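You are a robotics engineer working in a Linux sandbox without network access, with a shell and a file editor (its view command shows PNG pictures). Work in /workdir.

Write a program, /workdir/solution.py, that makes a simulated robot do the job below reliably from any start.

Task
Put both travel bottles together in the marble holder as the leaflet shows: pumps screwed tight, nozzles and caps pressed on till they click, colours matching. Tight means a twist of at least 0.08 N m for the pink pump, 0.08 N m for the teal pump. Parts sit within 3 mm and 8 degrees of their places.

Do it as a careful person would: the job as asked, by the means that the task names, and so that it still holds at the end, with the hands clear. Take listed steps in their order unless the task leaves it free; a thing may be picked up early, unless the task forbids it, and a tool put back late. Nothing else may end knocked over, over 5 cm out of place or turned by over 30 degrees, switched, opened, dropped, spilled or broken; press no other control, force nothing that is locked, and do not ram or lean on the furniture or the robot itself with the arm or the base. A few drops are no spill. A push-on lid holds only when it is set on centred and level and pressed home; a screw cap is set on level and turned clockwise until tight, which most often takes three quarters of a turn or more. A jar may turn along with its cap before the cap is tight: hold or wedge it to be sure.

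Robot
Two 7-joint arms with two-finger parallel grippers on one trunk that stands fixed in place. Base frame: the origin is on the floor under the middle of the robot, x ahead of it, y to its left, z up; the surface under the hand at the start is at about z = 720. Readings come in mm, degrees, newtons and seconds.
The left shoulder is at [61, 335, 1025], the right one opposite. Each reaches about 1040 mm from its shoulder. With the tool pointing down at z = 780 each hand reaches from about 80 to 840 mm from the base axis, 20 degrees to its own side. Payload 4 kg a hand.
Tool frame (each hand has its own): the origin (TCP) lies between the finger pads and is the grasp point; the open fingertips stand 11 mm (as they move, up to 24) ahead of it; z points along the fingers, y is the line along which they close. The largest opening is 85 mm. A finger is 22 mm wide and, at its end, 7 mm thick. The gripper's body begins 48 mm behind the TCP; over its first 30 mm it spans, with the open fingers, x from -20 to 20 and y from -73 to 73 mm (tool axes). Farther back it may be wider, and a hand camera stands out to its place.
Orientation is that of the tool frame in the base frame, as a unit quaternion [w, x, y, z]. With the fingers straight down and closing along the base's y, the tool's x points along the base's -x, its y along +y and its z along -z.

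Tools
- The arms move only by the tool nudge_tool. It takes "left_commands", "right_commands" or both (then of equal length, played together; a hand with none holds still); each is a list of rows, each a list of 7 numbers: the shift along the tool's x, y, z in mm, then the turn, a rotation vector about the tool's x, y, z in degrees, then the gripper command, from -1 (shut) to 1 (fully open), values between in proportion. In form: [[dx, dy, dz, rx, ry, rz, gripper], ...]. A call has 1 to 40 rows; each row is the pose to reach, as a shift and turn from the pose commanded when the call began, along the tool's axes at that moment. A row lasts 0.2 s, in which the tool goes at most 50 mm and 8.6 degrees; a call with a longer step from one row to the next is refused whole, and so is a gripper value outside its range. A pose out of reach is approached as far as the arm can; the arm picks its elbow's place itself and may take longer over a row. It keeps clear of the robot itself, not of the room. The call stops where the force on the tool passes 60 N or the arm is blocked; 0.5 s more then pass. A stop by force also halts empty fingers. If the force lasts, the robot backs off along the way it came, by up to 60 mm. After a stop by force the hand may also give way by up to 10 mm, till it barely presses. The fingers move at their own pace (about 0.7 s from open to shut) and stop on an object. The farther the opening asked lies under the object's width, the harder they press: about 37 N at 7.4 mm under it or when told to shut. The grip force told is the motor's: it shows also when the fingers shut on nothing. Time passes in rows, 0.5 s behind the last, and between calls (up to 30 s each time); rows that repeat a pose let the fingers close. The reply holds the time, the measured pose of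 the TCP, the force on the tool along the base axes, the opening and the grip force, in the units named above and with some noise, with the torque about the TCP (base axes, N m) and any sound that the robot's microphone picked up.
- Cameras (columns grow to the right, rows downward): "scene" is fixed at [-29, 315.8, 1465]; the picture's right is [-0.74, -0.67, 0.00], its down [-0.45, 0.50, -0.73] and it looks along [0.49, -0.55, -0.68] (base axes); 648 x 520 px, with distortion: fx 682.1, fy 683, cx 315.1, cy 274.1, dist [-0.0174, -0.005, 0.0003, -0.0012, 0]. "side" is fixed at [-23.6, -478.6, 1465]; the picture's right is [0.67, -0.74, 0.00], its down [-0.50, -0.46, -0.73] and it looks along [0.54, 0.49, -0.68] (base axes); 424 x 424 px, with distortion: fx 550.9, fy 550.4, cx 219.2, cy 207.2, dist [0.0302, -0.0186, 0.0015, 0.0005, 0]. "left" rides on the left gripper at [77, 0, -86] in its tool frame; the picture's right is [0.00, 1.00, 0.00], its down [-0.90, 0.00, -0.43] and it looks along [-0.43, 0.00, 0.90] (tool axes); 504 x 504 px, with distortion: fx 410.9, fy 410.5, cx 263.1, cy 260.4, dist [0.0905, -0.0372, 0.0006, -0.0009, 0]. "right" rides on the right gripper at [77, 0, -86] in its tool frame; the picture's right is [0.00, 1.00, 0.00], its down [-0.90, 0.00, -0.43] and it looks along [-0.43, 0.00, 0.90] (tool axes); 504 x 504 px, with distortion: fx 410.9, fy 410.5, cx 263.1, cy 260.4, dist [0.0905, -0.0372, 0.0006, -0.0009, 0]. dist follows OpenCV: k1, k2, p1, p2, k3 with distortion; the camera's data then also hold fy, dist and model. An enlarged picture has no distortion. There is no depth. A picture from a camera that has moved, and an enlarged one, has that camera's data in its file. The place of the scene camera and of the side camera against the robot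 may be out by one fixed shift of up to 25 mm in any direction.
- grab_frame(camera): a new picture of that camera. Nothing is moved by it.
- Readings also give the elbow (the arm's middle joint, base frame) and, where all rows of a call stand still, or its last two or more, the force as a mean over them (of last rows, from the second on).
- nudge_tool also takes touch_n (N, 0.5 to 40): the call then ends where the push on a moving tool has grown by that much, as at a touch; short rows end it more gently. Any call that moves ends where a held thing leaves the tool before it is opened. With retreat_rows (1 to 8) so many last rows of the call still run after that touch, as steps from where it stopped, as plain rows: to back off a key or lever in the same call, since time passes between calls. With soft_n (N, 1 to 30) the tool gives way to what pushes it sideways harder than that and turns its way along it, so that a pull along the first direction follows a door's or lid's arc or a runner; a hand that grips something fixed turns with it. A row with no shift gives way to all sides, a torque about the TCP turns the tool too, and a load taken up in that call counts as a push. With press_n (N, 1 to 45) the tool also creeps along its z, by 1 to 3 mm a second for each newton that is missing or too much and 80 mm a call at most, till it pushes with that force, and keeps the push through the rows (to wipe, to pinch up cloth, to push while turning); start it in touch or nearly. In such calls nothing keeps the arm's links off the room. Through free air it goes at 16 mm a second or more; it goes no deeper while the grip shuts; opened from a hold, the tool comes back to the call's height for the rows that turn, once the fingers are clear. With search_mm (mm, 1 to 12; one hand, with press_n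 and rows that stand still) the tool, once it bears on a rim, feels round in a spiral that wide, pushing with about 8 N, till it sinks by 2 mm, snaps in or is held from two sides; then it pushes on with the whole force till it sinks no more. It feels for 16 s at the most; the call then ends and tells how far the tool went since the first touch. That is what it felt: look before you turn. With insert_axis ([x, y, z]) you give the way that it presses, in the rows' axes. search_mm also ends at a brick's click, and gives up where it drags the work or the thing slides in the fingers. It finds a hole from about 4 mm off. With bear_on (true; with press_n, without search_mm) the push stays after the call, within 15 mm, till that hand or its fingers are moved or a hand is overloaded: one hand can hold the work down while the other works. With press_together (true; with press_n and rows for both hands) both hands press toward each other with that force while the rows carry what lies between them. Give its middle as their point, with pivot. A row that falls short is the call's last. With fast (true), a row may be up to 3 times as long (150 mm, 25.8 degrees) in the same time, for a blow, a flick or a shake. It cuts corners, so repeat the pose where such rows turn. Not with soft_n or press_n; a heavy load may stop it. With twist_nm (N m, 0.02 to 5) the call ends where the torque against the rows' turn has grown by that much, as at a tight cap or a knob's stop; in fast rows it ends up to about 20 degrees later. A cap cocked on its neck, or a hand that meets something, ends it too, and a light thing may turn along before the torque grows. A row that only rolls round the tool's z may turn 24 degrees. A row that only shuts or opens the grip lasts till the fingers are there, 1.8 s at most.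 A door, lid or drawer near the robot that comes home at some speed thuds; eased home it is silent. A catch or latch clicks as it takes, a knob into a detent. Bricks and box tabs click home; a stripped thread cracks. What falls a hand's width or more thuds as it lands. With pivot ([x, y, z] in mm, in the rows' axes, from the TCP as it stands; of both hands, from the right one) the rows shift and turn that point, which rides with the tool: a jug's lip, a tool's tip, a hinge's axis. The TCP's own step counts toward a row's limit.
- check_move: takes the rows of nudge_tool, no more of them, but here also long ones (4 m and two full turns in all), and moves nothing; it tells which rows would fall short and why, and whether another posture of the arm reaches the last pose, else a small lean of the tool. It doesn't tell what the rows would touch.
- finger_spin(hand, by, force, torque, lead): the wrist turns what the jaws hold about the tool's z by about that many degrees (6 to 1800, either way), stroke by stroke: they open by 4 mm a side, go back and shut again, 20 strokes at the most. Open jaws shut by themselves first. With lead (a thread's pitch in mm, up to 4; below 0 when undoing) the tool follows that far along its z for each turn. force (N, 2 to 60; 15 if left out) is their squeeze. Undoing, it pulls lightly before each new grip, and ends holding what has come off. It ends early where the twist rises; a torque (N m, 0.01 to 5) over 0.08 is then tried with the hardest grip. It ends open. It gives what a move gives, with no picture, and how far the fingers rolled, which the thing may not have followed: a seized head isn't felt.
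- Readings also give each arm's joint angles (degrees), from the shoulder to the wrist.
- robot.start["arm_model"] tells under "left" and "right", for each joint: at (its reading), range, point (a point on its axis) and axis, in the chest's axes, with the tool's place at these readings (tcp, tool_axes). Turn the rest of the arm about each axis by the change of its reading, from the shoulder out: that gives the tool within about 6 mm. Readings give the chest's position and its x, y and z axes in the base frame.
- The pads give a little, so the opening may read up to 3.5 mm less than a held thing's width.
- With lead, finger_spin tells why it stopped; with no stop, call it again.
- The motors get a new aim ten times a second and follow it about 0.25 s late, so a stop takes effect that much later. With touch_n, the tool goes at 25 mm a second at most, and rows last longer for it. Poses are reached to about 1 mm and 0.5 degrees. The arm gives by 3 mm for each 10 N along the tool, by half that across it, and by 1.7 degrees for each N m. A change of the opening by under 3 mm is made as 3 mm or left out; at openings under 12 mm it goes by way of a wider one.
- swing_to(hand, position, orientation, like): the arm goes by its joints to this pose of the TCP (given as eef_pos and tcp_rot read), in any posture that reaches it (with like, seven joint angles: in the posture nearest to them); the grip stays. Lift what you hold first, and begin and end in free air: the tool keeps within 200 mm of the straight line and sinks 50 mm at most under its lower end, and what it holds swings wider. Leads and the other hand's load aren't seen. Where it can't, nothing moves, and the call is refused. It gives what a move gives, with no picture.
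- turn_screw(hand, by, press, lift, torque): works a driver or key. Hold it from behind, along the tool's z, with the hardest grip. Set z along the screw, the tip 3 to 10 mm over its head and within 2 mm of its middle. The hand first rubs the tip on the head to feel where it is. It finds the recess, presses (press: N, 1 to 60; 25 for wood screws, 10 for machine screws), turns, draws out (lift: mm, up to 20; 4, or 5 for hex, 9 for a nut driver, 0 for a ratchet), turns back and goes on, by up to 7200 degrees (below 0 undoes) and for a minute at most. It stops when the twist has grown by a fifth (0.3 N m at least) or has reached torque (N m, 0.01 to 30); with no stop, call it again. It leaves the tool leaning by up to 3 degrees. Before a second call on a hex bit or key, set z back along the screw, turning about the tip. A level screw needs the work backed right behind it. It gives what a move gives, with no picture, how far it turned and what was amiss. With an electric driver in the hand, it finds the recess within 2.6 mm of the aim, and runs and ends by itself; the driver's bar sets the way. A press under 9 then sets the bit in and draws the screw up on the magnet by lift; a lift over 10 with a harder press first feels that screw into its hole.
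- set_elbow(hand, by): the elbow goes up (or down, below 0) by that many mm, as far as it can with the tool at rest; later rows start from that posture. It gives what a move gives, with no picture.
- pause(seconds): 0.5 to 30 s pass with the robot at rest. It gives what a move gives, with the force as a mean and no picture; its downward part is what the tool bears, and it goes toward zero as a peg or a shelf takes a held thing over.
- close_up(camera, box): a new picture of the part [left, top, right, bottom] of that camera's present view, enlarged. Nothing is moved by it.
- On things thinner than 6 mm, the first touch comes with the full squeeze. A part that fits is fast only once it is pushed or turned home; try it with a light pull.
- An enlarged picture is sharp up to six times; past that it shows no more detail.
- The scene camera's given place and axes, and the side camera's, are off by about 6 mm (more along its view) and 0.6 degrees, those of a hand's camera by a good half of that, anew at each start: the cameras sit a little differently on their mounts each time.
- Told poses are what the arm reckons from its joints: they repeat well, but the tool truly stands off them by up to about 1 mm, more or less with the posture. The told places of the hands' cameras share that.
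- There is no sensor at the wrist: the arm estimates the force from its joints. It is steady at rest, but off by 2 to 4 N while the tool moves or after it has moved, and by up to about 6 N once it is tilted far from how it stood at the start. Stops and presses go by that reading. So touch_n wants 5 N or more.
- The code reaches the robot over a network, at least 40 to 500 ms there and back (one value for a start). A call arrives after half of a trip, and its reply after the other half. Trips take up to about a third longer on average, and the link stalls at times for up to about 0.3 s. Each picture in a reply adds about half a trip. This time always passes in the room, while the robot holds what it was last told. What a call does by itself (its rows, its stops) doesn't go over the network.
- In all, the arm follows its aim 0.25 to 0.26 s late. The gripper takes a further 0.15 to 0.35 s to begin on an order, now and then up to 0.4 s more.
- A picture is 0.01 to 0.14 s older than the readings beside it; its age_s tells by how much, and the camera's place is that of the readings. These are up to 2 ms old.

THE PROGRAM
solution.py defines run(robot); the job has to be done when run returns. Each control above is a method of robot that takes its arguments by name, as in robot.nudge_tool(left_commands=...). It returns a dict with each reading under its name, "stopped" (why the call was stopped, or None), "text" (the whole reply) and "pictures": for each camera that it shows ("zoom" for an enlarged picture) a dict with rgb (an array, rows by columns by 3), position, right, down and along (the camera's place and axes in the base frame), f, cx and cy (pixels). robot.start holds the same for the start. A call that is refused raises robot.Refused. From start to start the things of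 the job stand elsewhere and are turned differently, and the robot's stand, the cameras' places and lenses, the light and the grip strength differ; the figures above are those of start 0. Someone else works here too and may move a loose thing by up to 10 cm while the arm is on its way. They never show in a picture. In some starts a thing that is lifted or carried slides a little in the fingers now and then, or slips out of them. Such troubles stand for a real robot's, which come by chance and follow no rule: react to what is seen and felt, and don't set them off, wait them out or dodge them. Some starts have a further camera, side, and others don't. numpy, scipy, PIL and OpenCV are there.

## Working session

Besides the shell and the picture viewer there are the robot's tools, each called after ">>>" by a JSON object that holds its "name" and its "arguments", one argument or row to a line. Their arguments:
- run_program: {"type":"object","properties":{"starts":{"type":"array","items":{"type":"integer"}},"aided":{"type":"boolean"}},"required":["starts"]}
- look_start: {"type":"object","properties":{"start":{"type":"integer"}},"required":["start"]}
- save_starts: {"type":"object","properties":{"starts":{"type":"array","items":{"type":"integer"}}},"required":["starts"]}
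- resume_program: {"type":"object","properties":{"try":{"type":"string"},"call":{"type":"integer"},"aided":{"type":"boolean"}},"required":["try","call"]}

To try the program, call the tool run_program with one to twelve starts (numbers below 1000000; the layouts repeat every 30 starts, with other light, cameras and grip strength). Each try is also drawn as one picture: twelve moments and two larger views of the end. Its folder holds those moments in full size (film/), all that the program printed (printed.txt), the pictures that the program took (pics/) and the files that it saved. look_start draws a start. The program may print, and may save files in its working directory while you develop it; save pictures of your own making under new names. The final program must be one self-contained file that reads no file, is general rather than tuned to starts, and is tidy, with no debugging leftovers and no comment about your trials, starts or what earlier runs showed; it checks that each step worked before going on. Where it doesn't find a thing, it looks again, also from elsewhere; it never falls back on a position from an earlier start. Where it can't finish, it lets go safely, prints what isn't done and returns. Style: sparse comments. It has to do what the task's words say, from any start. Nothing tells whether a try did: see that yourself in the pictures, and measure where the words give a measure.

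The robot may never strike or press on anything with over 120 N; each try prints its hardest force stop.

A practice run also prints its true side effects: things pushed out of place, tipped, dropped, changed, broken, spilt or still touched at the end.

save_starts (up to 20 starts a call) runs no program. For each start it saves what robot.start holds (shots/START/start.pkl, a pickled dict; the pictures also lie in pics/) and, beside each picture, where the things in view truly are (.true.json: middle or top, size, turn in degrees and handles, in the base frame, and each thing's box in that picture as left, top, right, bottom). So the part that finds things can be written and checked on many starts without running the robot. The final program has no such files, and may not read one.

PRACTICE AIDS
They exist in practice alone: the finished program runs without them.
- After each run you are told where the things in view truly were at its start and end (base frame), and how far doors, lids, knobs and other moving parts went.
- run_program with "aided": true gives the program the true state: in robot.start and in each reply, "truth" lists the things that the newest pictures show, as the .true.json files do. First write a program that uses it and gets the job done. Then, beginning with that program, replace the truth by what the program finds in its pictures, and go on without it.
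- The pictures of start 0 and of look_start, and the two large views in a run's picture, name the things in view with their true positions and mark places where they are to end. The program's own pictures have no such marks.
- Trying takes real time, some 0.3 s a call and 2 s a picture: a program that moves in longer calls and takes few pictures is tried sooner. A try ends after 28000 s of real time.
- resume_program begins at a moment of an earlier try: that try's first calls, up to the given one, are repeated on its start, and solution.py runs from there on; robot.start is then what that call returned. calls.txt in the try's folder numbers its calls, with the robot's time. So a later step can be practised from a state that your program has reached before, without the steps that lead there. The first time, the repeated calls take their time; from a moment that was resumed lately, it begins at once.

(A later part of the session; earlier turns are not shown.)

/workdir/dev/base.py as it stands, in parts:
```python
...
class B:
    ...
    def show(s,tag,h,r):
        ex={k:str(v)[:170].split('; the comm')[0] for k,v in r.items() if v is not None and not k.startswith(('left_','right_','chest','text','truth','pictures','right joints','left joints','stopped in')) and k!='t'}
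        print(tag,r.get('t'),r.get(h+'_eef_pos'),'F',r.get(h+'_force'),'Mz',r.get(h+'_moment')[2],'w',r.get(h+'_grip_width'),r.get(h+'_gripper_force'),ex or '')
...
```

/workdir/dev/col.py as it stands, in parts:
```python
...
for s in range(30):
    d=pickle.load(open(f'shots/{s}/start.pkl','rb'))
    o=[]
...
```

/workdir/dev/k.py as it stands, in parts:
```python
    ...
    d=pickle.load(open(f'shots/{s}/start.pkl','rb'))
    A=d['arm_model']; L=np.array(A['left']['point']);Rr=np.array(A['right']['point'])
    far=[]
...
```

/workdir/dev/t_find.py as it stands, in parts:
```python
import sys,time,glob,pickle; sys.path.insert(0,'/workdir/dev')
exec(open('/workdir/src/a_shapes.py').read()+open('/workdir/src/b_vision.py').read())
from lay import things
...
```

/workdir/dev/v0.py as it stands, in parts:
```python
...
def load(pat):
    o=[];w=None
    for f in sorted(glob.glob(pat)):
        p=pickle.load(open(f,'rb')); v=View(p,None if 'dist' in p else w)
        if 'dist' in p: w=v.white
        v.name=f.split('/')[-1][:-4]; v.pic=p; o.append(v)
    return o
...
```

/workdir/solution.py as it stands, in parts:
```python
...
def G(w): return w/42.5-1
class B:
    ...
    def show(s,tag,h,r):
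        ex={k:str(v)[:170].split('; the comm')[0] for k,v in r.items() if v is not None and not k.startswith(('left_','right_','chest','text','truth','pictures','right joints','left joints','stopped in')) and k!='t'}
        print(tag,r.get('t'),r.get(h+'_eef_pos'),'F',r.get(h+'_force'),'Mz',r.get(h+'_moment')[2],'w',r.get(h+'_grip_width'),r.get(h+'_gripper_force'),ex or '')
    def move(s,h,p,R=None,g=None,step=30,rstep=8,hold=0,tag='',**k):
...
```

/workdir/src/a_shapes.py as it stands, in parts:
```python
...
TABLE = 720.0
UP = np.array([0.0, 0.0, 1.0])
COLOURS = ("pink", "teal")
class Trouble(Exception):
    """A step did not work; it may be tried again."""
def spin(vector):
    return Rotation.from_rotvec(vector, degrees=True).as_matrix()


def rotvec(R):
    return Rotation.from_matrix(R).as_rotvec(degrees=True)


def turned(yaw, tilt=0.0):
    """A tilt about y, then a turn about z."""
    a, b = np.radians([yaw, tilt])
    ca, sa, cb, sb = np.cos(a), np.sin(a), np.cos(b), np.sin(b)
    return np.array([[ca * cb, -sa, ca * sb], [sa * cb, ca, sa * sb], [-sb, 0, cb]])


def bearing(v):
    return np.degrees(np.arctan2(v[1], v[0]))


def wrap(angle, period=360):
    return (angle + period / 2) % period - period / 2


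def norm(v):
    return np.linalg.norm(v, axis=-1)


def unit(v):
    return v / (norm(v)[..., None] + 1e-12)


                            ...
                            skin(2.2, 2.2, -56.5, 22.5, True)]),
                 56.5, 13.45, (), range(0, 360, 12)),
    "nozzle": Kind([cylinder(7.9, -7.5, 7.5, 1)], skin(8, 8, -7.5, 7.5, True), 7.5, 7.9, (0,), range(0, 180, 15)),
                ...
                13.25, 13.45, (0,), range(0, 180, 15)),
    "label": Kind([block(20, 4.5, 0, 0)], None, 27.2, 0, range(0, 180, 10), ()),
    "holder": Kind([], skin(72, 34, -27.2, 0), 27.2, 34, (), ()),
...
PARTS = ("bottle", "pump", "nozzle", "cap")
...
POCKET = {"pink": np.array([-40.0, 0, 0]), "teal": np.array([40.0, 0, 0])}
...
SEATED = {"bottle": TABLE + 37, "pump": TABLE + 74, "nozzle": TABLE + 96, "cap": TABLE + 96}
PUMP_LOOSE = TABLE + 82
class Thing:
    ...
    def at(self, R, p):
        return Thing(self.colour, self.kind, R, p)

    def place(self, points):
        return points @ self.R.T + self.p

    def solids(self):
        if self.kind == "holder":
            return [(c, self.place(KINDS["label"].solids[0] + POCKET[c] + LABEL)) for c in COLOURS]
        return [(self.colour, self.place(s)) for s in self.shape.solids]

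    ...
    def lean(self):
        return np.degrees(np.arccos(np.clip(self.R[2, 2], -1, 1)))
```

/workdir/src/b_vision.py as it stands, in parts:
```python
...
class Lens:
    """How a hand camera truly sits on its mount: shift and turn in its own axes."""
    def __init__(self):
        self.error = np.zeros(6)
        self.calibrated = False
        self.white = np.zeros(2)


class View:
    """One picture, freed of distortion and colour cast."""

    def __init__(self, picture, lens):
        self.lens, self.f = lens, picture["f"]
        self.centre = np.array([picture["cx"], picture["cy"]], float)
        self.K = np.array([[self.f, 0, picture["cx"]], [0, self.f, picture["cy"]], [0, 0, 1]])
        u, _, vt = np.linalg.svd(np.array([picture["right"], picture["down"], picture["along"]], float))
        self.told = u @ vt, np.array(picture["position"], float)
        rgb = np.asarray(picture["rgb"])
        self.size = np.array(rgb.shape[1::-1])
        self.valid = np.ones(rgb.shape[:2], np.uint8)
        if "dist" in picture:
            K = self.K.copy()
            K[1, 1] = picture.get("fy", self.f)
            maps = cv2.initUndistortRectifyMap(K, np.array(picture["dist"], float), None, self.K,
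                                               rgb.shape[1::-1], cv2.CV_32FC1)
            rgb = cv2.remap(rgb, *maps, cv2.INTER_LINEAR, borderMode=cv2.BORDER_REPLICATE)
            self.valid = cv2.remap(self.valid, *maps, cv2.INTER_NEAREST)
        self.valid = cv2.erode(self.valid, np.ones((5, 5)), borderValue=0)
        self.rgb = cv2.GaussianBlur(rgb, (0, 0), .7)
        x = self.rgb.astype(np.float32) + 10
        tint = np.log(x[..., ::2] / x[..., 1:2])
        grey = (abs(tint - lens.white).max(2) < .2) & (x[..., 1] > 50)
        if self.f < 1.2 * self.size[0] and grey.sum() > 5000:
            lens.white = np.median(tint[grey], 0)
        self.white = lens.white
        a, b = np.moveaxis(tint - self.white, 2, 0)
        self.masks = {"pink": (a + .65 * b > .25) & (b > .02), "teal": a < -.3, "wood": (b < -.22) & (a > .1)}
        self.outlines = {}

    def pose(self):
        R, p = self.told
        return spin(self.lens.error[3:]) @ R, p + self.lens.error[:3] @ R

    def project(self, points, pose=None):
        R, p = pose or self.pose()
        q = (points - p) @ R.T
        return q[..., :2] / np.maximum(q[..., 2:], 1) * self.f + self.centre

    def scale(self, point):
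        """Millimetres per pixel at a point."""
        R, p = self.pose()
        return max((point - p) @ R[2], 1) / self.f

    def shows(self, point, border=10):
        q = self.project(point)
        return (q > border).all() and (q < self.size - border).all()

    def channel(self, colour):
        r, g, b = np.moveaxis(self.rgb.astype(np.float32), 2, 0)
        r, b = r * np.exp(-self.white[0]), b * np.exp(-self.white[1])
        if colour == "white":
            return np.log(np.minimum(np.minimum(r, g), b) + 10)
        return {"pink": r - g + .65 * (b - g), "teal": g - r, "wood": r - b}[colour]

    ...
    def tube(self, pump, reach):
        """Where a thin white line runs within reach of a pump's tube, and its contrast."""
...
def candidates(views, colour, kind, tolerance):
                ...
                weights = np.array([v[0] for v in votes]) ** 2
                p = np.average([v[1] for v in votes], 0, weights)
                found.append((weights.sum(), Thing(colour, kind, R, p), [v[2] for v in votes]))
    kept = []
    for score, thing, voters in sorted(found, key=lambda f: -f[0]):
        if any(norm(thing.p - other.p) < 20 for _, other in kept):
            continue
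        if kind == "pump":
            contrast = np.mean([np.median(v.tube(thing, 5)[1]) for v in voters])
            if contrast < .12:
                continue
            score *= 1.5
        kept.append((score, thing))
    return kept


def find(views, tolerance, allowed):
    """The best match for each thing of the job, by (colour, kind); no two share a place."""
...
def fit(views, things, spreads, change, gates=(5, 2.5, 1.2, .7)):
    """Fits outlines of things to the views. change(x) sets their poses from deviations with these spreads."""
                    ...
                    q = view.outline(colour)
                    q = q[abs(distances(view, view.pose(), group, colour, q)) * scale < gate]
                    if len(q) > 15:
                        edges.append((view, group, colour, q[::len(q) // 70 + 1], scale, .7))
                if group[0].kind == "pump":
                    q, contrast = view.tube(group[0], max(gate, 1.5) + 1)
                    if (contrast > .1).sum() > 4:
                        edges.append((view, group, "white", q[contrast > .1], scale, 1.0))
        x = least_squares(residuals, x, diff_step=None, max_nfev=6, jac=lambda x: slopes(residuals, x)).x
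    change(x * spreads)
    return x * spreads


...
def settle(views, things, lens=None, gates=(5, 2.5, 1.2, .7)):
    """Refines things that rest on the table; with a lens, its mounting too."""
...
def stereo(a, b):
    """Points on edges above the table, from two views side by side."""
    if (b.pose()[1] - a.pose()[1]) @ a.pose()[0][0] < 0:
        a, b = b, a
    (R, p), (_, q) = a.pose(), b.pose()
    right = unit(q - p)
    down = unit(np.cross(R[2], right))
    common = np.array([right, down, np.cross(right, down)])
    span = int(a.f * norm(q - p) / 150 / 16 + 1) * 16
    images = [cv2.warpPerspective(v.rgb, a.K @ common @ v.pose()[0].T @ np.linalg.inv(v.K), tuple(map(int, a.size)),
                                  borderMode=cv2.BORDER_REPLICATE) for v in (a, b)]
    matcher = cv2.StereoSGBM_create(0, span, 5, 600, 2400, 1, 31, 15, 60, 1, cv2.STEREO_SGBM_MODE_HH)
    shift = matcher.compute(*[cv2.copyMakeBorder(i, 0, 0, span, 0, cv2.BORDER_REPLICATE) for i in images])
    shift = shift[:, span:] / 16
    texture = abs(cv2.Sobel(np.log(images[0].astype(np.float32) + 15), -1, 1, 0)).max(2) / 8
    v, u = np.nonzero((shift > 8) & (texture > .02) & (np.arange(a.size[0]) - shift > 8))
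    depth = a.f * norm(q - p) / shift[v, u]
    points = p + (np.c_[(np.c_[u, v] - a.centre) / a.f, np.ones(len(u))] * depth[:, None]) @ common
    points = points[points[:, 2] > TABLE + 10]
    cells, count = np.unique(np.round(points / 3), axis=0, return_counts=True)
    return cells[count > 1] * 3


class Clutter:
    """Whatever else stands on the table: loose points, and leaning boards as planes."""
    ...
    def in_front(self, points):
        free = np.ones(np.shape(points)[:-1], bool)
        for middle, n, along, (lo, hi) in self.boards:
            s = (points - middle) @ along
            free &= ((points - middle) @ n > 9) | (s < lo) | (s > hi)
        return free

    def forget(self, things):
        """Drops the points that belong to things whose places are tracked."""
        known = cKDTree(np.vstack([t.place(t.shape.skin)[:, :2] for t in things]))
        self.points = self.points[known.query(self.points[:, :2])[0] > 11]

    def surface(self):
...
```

View /workdir/dev/a.png

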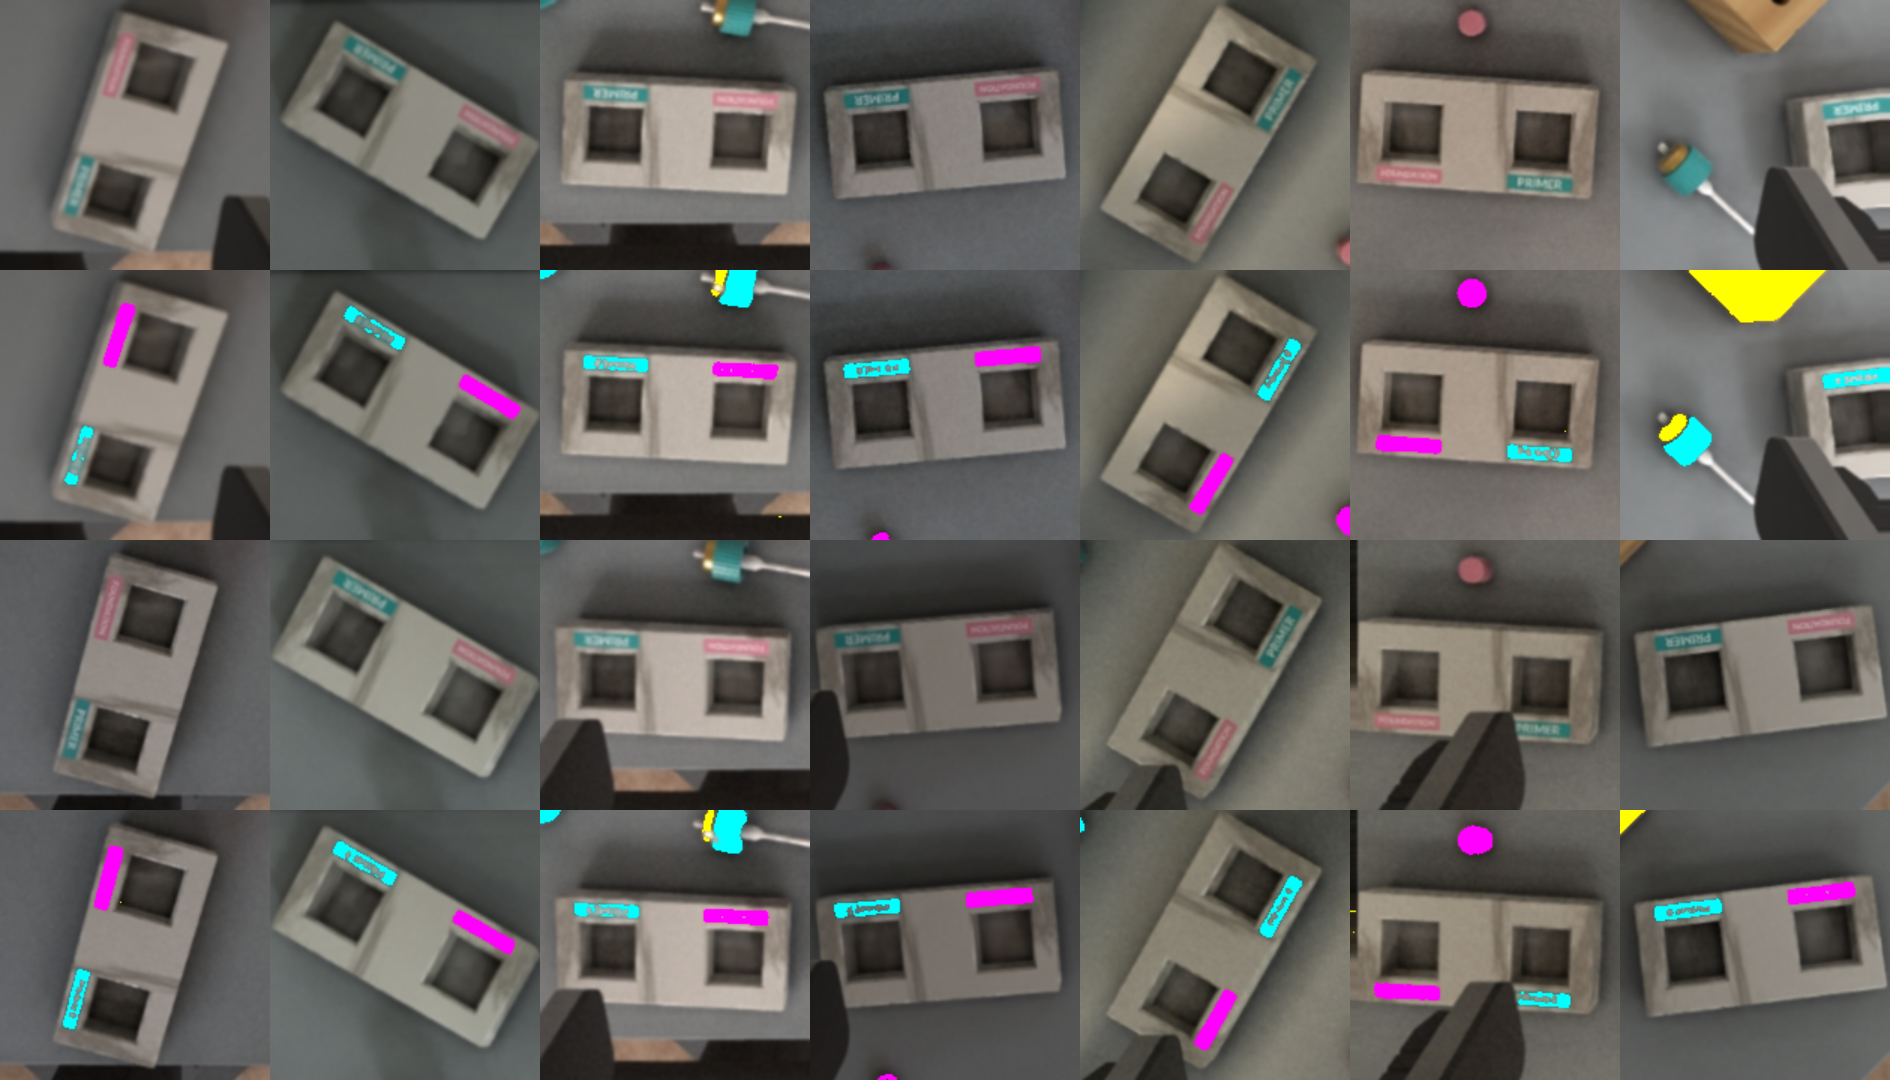

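```bash
cd /workdir; python - <<'EOF'
import re
s=open('src/b_vision.py').read()
s=s.replace('"teal": a < -.3','"teal": a < -.2')
s=s.replace('''            contrast = np.mean([np.median(v.tube(thing, 5)[1]) for v in voters])
            if contrast < .12:
                continue
            score *= 1.5
''','''            ways = thing, thing.at(turned(180) @ thing.R, thing.p)
            contrast = [np.mean([np.median(v.tube(way, 5)[1]) for v in voters]) for way in ways]
            if max(contrast) < .12:
                continue
            score, thing = 1.5 * score, ways[np.argmax(contrast)]
''')
s=s.replace("points = points[points[:, 2] > TABLE + 10]","points = points[points[:, 2] > TABLE + 16]")
s=s.replace('''        self.points = self.points[known.query(self.points[:, :2])[0] > 11]
''','''        points = self.points[known.query(self.points[:, :2])[0] > 12]
        self.points = points[cKDTree(points).query_ball_point(points, 12, return_length=True) > 14]
''')
open('src/b_vision.py','w').write(s)
s=open('src/a_shapes.py').read()
s=s.replace("range(0, 360, 12)","range(0, 180, 10)")
open('src/a_shapes.py','w').write(s)
EOF
python dev/t_find.py 0 4 5 8 15 19 22 24
python - <<'EOF'
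import sys,glob,pickle
exec(open('/workdir/src/a_shapes.py').read()+open('/workdir/src/b_vision.py').read())
d=pickle.load(open('shots/0/start.pkl','rb')); print(d['arm_model']['left']['range'],np.round(d['arm_model']['left']['point']).tolist(),[k for k in d if not k.startswith(('left','right'))])
ims=[]
for s,i in((0,2),(0,10),(0,3),(24,2)):
    v=View(pickle.load(open(f'runs/014_start{s}/{i:03d}.pkl','rb')),Lens()); im=v.rgb.copy()
    im=(255*(im/255.)**.6).astype(np.uint8)
    for x in (100,150,200,250):
        q=v.project(np.array([[x,-500,897.],[x,500,897]])).astype(int); cv2.line(im,tuple(q[0]),tuple(q[1]),(255,255,0),1); cv2.putText(im,str(x),(240,int(q[:,1].mean())),0,.5,(255,255,0))
    ims.append(im)
for s,c in((24,'scene'),(6,'scene'),(1,'scene'),(7,'scene')):
    p=pickle.load(open(f'shots/{s}/start.pkl','rb'))['pictures'][c]; v=View(p,Lens()); im=(255*(v.rgb/255.)**.6).astype(np.uint8)
    for x in (100,150,200,250):
        q=v.project(np.array([[x,-400,897.],[x,400,897]])).astype(int); cv2.line(im,tuple(q[0]),tuple(q[1]),(255,255,0),1)
    ims.append(cv2.resize(im,(504,404)))
cv2.imwrite('dev/b.png',np.vstack([np.hstack(ims[:4]),np.hstack(ims[4:])])[...,::-1])
EOF
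```

```text
0 0.5 4.5 0.9 2 mhol 3 pbot 3 tbot 2 ppum 5 pnoz 3 pcap 3 tpum 2 tnoz 2 tcap 5 wres 5
4 0.5 4.5 1.0 2 mhol 2 pbot 2 tbot 1 ppum 1 pnoz 1 pcap 2 tpum 1 tnoz 0 tcap 2 wres 1
5 0.5 4.5 0.9 2 mhol 2 pbot 1 tbot 1 ppum 2 pnoz 1 pcap 1 tpum 1 tnoz 2 tcap 1 wres 3
8 0.5 4.7 1.0 1 mhol 4 pbot 3 tbot 2 ppum 3 pnoz 4 pcap 4 tpum 3 tnoz 4 tcap 4 wres 4
15 0.5 4.7 0.8 2 mhol 1 pbot 1 tbot 1 ppum 2 pnoz 2 pcap 0 tpum 2 tnoz 2 tcap 1 wres 2
19 0.5 4.7 1.0 2 mhol 3 pbot 4 tbot 5 ppum 3 pnoz 2 pcap 2 tpum 2 tnoz 3 tcap 3 wres 2
22 0.4 4.5 0.9 2 mhol 4 pbot 4 tbot 3 ppum 3 pnoz 5 pcap 3 tpum 2 tnoz 4 tcap 3 wres 3
24 0.5 4.5 0.5 1 mhol 3 pbot 4 tbot 3 ppum 3 pnoz 3 pcap 4 tpum 3 tnoz 3 tcap 3 wres 3
[[-175.0, 175.0], [-126.0, 126.0], [-175.0, 175.0], [2.0, 145.0], [-175.0, 175.0], [-117.0, 117.0], [-175.0, 175.0]] [[60.0, 330.0, -128.0], [61.0, 335.0, 0.0], [140.0, 322.0, 195.0], [213.0, 297.0, 391.0], [368.0, 163.0, 354.0], [449.0, 98.0, 336.0], [449.0, 98.0, 168.0]] ['stopped', 'text', 't', 'chest position', 'chest axes', 'pictures', 'arm_model']
```

View /workdir/dev/b.png

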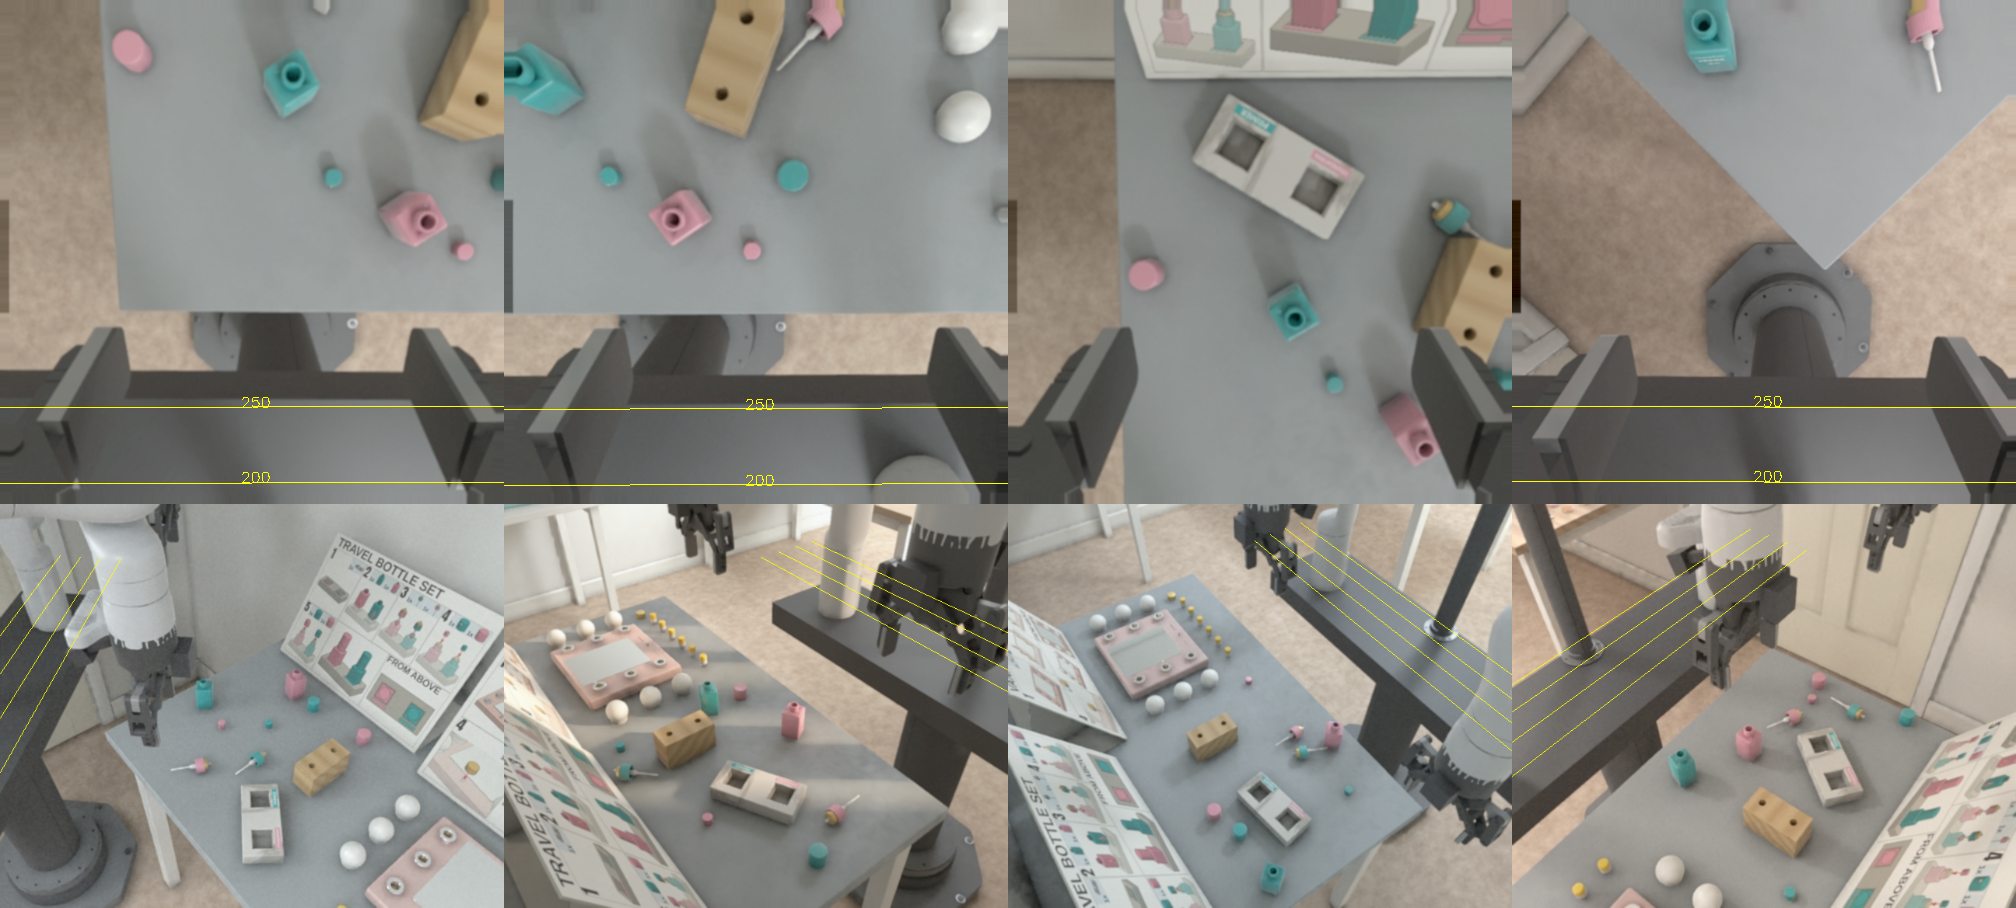

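```bash
cd /workdir; cat runs/0{05,06,07,08,09,10,11,12,13}_start3/printed.txt | grep -o "{'.*" | sed 's/[0-9.]\+/N/g' | sort | uniq -c | sort -rn | head -14 | cut -c1-330; grep -n -i -E "snap|press" runs/009_start3/printed.txt runs/010_start3/printed.txt | cut -c1-190 | head -24
```

```text
     11 {'stopped': 'stopped in row N (right hand): the force on the tool changed by as much as was asked'}
      6 {'right hand out of reach, approached as far as the arm can': 'row N (row N: joint N, N at its end (N is at the shoulder); short by N mm and N degrees)'}
      3 {'right hand out of reach, approached as far as the arm can': 'row N (row N: joint N at its end (N is at the shoulder); short by N mm and N degrees)'}
      2 {'stopped': 'the twist at the wrist rose to the torque asked for', 'fingers rolled': 'N', 'strokes': 'N'}
      2 {'heard': 'snap'}
      1 {'the right tool went since the first touch': '[N, -N, -N]'}
      1 {'stopped': "stopped in row N (right hand): the force on the tool changed by as much as was asked; the commanded pose now lies on the row's line, as far along as the tool got", 'stopped in row N (right hand)': "the force on the tool changed by as much as was asked; the commanded pose now lies on the row's line, as far al
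      1 {'fingers rolled': 'N', 'strokes': 'N'}
runs/009_start3/printed.txt:14:press10 181.6 [533.6, 126.2, 842.0] F [-1.7, -1.0, 9.9] Mz -0.03 w 15.5 18.8 J [33, 61, -29, 49, 26, 74, 93] 
runs/009_start3/printed.txt:15:press20 183.3 [534.5, 126.5, 835.1] F [-4.5, -3.7, 17.7] Mz -0.05 w 15.5 19.4 J [33, 61, -29, 49, 26, 73, 93] 
runs/009_start3/printed.txt:16:press30 185.1 [535.1, 126.5, 831.9] F [-7.9, -7.3, 30.9] Mz -0.03 w 15.5 17.4 J [33, 61, -29, 49, 26, 73, 93] 
runs/009_start3/printed.txt:17:press40 186.8 [535.3, 126.6, 831.8] F [-10.6, -10.3, 40.4] Mz -0.06 w 15.5 18.5 J [33, 62, -29, 49, 26, 73, 93] 
runs/009_start3/printed.txt:32:press10 207.0 [533.7, 125.2, 841.1] F [-1.4, 0.5, 9.5] Mz 0.16 w 26.4 18.0 J [33, 61, -28, 49, 25, 74, 94] 
runs/009_start3/printed.txt:33:press20 208.7 [533.8, 126.2, 834.2] F [-2.8, -0.8, 14.9] Mz 0.11 w 26.4 18.5 J [34, 61, -27, 49, 25, 73, 94] 
runs/009_start3/printed.txt:34:press30 210.5 [534.6, 126.3, 824.1] F [-5.1, -3.5, 27.2] Mz 0.06 w 26.0 18.8 J [34, 62, -27, 50, 25, 72, 94] 
runs/009_start3/printed.txt:35:press40 212.2 [534.5, 126.3, 823.5] F [-8.4, -7.6, 40.1] Mz 0.05 w 26.7 18.5 J [34, 62, -27, 49, 25, 72, 94] 
runs/010_start3/printed.txt:4:press10 182.7 [533.9, 126.3, 841.9] F [-1.8, -1.1, 10.1] Mz 0.01 w 15.5 47.8 
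runs/010_start3/printed.txt:5:press15 184.2 [534.4, 126.2, 841.7] F [-3.3, -2.0, 15.3] Mz 0.0 w 15.5 48.0 
runs/010_start3/printed.txt:6:press20 185.9 [534.3, 126.4, 839.7] F [-4.3, -2.3, 19.2] Mz 0.03 w 15.5 47.8 
runs/010_start3/printed.txt:7:press25 187.4 [534.3, 126.4, 839.1] F [-4.5, -3.6, 24.4] Mz 0.01 w 15.5 47.8 
runs/010_start3/printed.txt:8:press30 189.0 [534.6, 126.4, 834.5] F [-6.9, -5.0, 29.5] Mz 0.1 w 16.1 47.4 {'heard': 'snap'}
runs/010_start3/printed.txt:9:press35 190.5 [534.6, 126.6, 832.3] F [-8.2, -8.1, 34.1] Mz 0.13 w 16.1 48.0 
runs/010_start3/printed.txt:33:press10 225.9 [533.3, 125.5, 835.6] F [-3.0, -0.4, 10.2] Mz -0.02 w 26.4 48.0 
runs/010_start3/printed.txt:34:press15 227.5 [533.7, 126.0, 835.4] F [-4.5, -1.7, 15.7] Mz -0.04 w 26.4 47.7 
runs/010_start3/printed.txt:35:press20 229.0 [533.6, 126.5, 835.2] F [-4.7, -2.2, 19.2] Mz -0.03 w 26.4 48.4 
runs/010_start3/printed.txt:36:press25 230.6 [533.6, 126.7, 834.3] F [-6.6, -3.3, 25.4] Mz -0.04 w 26.4 48.1 {'heard': 'snap'}
runs/010_start3/printed.txt:37:press30 232.1 [533.6, 126.7, 834.2] F [-6.8, -3.8, 29.5] Mz -0.03 w 26.4 48.1 
runs/010_start3/printed.txt:38:press35 233.7 [533.8, 126.7, 833.1] F [-8.5, -6.3, 34.7] Mz -0.04 w 26.4 47.8 
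```

```bash
cd /workdir; python - <<'EOF'
s=open('src/b_vision.py').read()
s=s.replace('''        self.calibrated = False
        self.white = np.zeros(2)
''','''        self.calibrated = False
        self.casts = []

    @property
    def white(self):
        return np.median(self.casts, 0) if self.casts else np.zeros(2)
''')
old=s[s.index('        x = self.rgb.astype(np.float32) + 10\n'):s.index('    def pose(self):')]
s=s.replace(old,'''        self.outlines = {}

    def tint(self):
        x = self.rgb.astype(np.float32) + 10
        return np.log(x[..., ::2] / x[..., 1:2])

    def learn_white(self):
        tint = self.tint()
        grey = (abs(tint - self.lens.white).max(2) < .2) & (self.rgb[..., 1] > 40)
        if grey.mean() > .1:
            self.lens.casts.append(np.median(tint[grey], 0))

    @cached_property
    def masks(self):
        a, b = np.moveaxis(self.tint() - self.lens.white, 2, 0)
        return {"pink": (a + .65 * b > .25) & (b > .02), "teal": a < -.2, "wood": (b < -.22) & (a > .1)}

''')
s=s.replace("r, b = r * np.exp(-self.white[0]), b * np.exp(-self.white[1])","r, b = r * np.exp(-self.lens.white[0]), b * np.exp(-self.lens.white[1])")
s=s.replace("diff_step=None, ","")
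open('src/b_vision.py','w').write(s)
EOF
cat > src/c_arm.py <<'EOF'
# ---------------------------------------------------------------- arms

DOWN = np.diag([-1.0, 1.0, -1.0])
CAMERA = np.array([77.0, 0.0, -86.0])
OPEN = 85.0
SKYLINE = TABLE + 122


class Pose(namedtuple("Pose", "p yaw tilt")):
    """A tool pose: fingers down, tilted about their closing line, turned about the vertical."""

    @property
    def R(self):
        return turned(self.yaw, self.tilt) @ DOWN

    def moved(self, shift):
        return self._replace(p=self.p + shift)

    def at_height(self, z):
        return self.moved(UP * (z - self.p[2]))

    def sighting(self, point, angle):
        """Shifted level, so that the camera has the point at that angle from the fingers' direction."""
        ray = self.R @ turned(0, -angle)[:, 2]
        eye = self.p + self.R @ CAMERA
        return self.moved(point - eye - ray * (point - eye)[2] / ray[2])


class Grip(namedtuple("Grip", "offset pitch")):
    """Where a part is in the tool's frame, and how far it is tilted against the tool."""

    def carrying(self, part, R, p):
        return part.at(R @ DOWN @ turned(0, self.pitch), p + R @ self.offset)

    def placing(self, point, yaw, tilt=0.0):
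        pose = Pose(point, yaw, tilt - self.pitch)
        return pose.moved(-pose.R @ self.offset)


def fingertip(opening):
    return 11 + 57 * (np.sqrt(1 - (opening / 114 - .105) ** 2) - .766)


def gripper_boxes(opening):
    """Lower and upper corners of the blocks that make up the y > 0 half of a hand."""
    tip, y = fingertip(opening), opening / 2
    return np.array([
        [[-11, y, tip - 22], [11, y + 7.5, tip]],
        [[-13.5, y, tip - 32], [13.5, y + 15, tip - 22]],
        [[-14, y, tip - 42], [14, y + 24, tip - 32]],
        [[-20, 0, -78], [20, y + 31, tip - 42]],
        [[-40, 0, -150], [40, 70, -72]],
        [[30, 0, -130], [102, 25, -70]],
        [[-50, 0, -330], [95, 52, -140]]])


def underside(tilt, opening):
    """Height of the hand's lowest point, from the TCP."""
    up = Pose(0, 0, tilt).R[2]
    return (gripper_boxes(opening) * up).min(1).sum(1).min()


def clearance(pose, opening, points):
    q = (points - pose.p) @ pose.R
    q[:, 1] = abs(q[:, 1])
    q = q[(q[:, 1] < 100) & (abs(q[:, 0] - 25) < 105) & (q[:, 2] < 50)]
    gaps = [norm(np.maximum(np.maximum(lo - q, q - hi), 0)).min(initial=25) for lo, hi in gripper_boxes(opening)]
    return min(gaps)


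class Hand:
    def __init__(self, robot, side):
        self.robot, self.side, self.lens = robot, side, Lens()
        self.readings = dict(robot.start)
        model = robot.start["arm_model"][side]
        points, tcp = np.array(model["point"], float), np.array(model["tcp"], float)
        self.shoulder = np.array(robot.start["chest position"]) + points[1] @ np.array(robot.start["chest axes"])
        self.links = norm(np.diff([points[1], points[3], points[5], tcp], axis=0))
        self.roll_sign = np.sign(np.dot(model["axis"][6], tcp - points[5]))
        self.home = np.array([300, np.sign(self.shoulder[1]) * 480, TABLE + 360])
        self.opening, self.part, self.grip, self.heard = OPEN, None, None, ""
        self.reckon()

    def read(self, name):
        return np.array(self.readings[f"{self.side}_{name}"], float)

    def measured(self):
        w, x, y, z = self.read("tcp_rot")
        return Rotation.from_quat([x, y, z, w]).as_matrix(), self.read("eef_pos")

    def reckon(self):
        """Takes the pose from the readings; the last joint tells how the wrist is wound."""
        R, p = self.aim = self.measured()
        self.samples = 0
        forearm = p - self.links[2] * R[:, 2] - self.read("elbow")
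        wound = bearing(forearm) + 180 - self.roll_sign * self.read("joint angles")[6]
        yaw = wound + wrap(bearing(R[:, 1]) - 90 - wound)
        self.pose = Pose(p, yaw, np.degrees(np.arctan2(R[2, 0], -R[2, 2])))

    def wind(self, pose):
        """The same pose, with the count of turns at which the wrist can hold it."""
        azimuth = bearing(pose.p - self.links[2] * pose.R[:, 2] - self.shoulder)
        return pose._replace(yaw=azimuth + (pose.yaw - azimuth) % 360)

    def elbow_for(self, wrist):
        upper, fore, _ = self.links
        d, out = norm(wrist - self.shoulder), unit(wrist - self.shoulder)
        along = (upper ** 2 - fore ** 2 + d ** 2) / (2 * d)
        return self.shoulder + along * out + unit(UP - out[2] * out) * np.sqrt(max(upper ** 2 - along ** 2, 0))

    def ease(self, *poses):
        """Roughly the degrees left to the nearest joint limit; below 0 is out of reach."""
        margins = [30.0]
        for pose in poses:
            x, y, z = pose.R.T
            wrist = pose.p - self.links[2] * z
            forearm = unit(wrist - self.elbow_for(wrist))
            d, bend = norm(wrist - self.shoulder), np.degrees(np.arccos(forearm @ z))
            level = (pose.yaw - bearing(wrist - self.shoulder)) % 360
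            swing = wrap(np.degrees(np.arctan2(-forearm @ y, -forearm @ x)) - level)
            apart = min(norm((p - self.home * [1, -1, 1])[:2]) for p in (pose.p, wrist))
            margins += [(self.links[:2].sum() - 8 - d) / 2, (d - 290) / 3, 110 - bend, bend - 18, 85 - abs(swing),
                        168 - abs(level + swing - 180), 168 - abs(level - 180), (apart - 220) / 2, wrist[0] - 130]
        return min(margins)

    def call(self, name, **arguments):
        try:
            reply = getattr(self.robot, name)(**arguments)
        except self.robot.Refused as refusal:
            raise Trouble(f"{name} was refused: {refusal}")
        self.readings.update(reply)
        self.heard += str(reply.get("heard") or "")
        return reply

    def send(self, steps, **options):
        rows = [[*map(float, step), float(self.opening / (OPEN / 2) - 1)] for step in steps]
        return self.call("nudge_tool", **{f"{self.side}_commands": rows}, **options)

    def move(self, goal, pace=40, **options):
        """Goes in a straight line; tells whether a touch that was asked for ended it."""
        start = self.pose
        angle = np.hypot(goal.yaw - start.yaw, goal.tilt - start.tilt)
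        if angle > 160:
            self.move(Pose(*[(a + b) / 2 for a, b in zip(start, goal)]), pace)
            return self.move(goal, pace)
        R, p = self.aim
        count = int(np.clip(1.5 * max(norm(goal.p - p) / pace, angle / 8) + 1.5, 1, 38))
        t = np.arange(1, count + 1) / count
        t = t if options else np.r_[t * t * (3 - 2 * t), 1]
        path = [Pose(*[a + (b - a) * s for a, b in zip(start._replace(p=p), goal)]) for s in t]
        reply = self.send([[*(q.p - p) @ R, *rotvec(R.T @ q.R)] for q in path], **options)
        stop = reply.get("stopped")
        now_R, now_p = self.measured()
        if stop or norm(now_p - goal.p) > 6 or norm(rotvec(goal.R.T @ now_R)) > 4:
            self.reckon()
            if options and "as much as was asked" in str(stop):
                return True
            raise Trouble(f"the {self.side} hand did not get there: {stop or 'out of reach'}")
        # each move lands a little off the commanded pose, so that pose is tracked by a running mean
        self.samples = min(self.samples + 1, 5)
        self.aim = (goal.R @ spin(rotvec(goal.R.T @ now_R) / self.samples), goal.p + (now_p - goal.p) / self.samples)
        self.pose = goal
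        return False

    def lower(self, goal, force=7):
        """Feels its way to the goal; gives the distance by which a touch kept it short."""
        self.move(goal, 5, touch_n=force)
        return self.read("eef_pos")[2] - goal.p[2]

    def press(self, force):
        self.send([[0] * 6] * 5, press_n=force)
        self.reckon()

    def set_opening(self, opening):
        if opening != self.opening:
            self.opening = float(np.clip(opening, 0, OPEN))
            self.send([[0] * 6] * 2)

    def cruise(self, tilt, part=None, grip=None):
        """The TCP's height at which the hand and its load pass over everything on the table."""
        low = underside(tilt, 30)
        part, grip = part or self.part, grip or self.grip
        if part:
            low = min(low, grip.carrying(part, Pose(0, 0, tilt).R, 0).place(part.shape.skin)[:, 2].min())
        return SKYLINE - low

    def rise(self):
        height = self.cruise(self.pose.tilt)
        if self.pose.p[2] < height - 3:
            self.move(self.pose.at_height(height), 25 if self.part else 40)

    def travel(self, goal):
        self.rise()
        goal = self.wind(goal)
        self.move(goal, 30 if self.part else 45)
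        R, p = self.measured()
        if self.elbow_for(p - self.links[2] * R[:, 2])[2] - self.read("elbow")[2] > 60:
            self.call("set_elbow", hand=self.side, by=150)

    def park(self):
        if norm(self.pose.p - self.home) > 10:
            self.travel(Pose(self.home, bearing(self.home - self.shoulder) + 180, 0.0))

    def look(self, point=None, size=0):
        """A picture; with a point, enlarged to show a field of that size around it."""
        if point is not None:
            R, p = self.measured()
            first = self.robot.start["pictures"][self.side]
            q = ((point - p) @ R - CAMERA) @ turned(0, -25.5)
            side = len(first["rgb"])
            half = np.clip(first["f"] * size / 2 / q[2], side / 10, side / 2)
            middle = np.clip(np.array([q[1], -q[0]]) / q[2] * first["f"] + [first["cx"], first["cy"]],
                             half, side - half)
            if half < .4 * side:
                box = [int(v) for v in (*(middle - half), *(middle - half + int(2 * half)))]
                return View(self.call("close_up", camera=self.side, box=box)["pictures"]["zoom"], self.lens)
        return View(self.call("grab_frame", camera=self.side)["pictures"][self.side], self.lens)


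EOF
cat > src/d_job.py <<'EOF'
# ---------------------------------------------------------------- the job

Grasp = namedtuple("Grasp", "score hand pose opening grip")
YAWS = range(0, 360, 15)
BITE = {"bottle": -10.0, "pump": 6.5, "nozzle": 4.5, "cap": 5.0, "rest": -14.0}
FIRST_CONTACT = {"bottle": TABLE + 57, "pump": TABLE + 135, "nozzle": TABLE + 104, "cap": TABLE + 117}
RESTS_AT = {"bottle": SEATED["bottle"], "pump": PUMP_LOOSE, "nozzle": TABLE + 103, "cap": TABLE + 98}


def width(part):
    return 2 * part.shape.radius


def grip_on(part, tilt, pitch):
    """A grip that keeps the fingertips' lower corner just off the table."""
    bite = 6.5 if part.lying and part.kind != "nozzle" else BITE[part.kind]
    x, (sin, cos) = 0.0, (np.sin(np.radians(tilt)), np.cos(np.radians(tilt)))
    if tilt:
        x = np.sign(tilt) * min(0, (part.p[2] - TABLE - 2.2 - bite * cos) / abs(sin) - 11)
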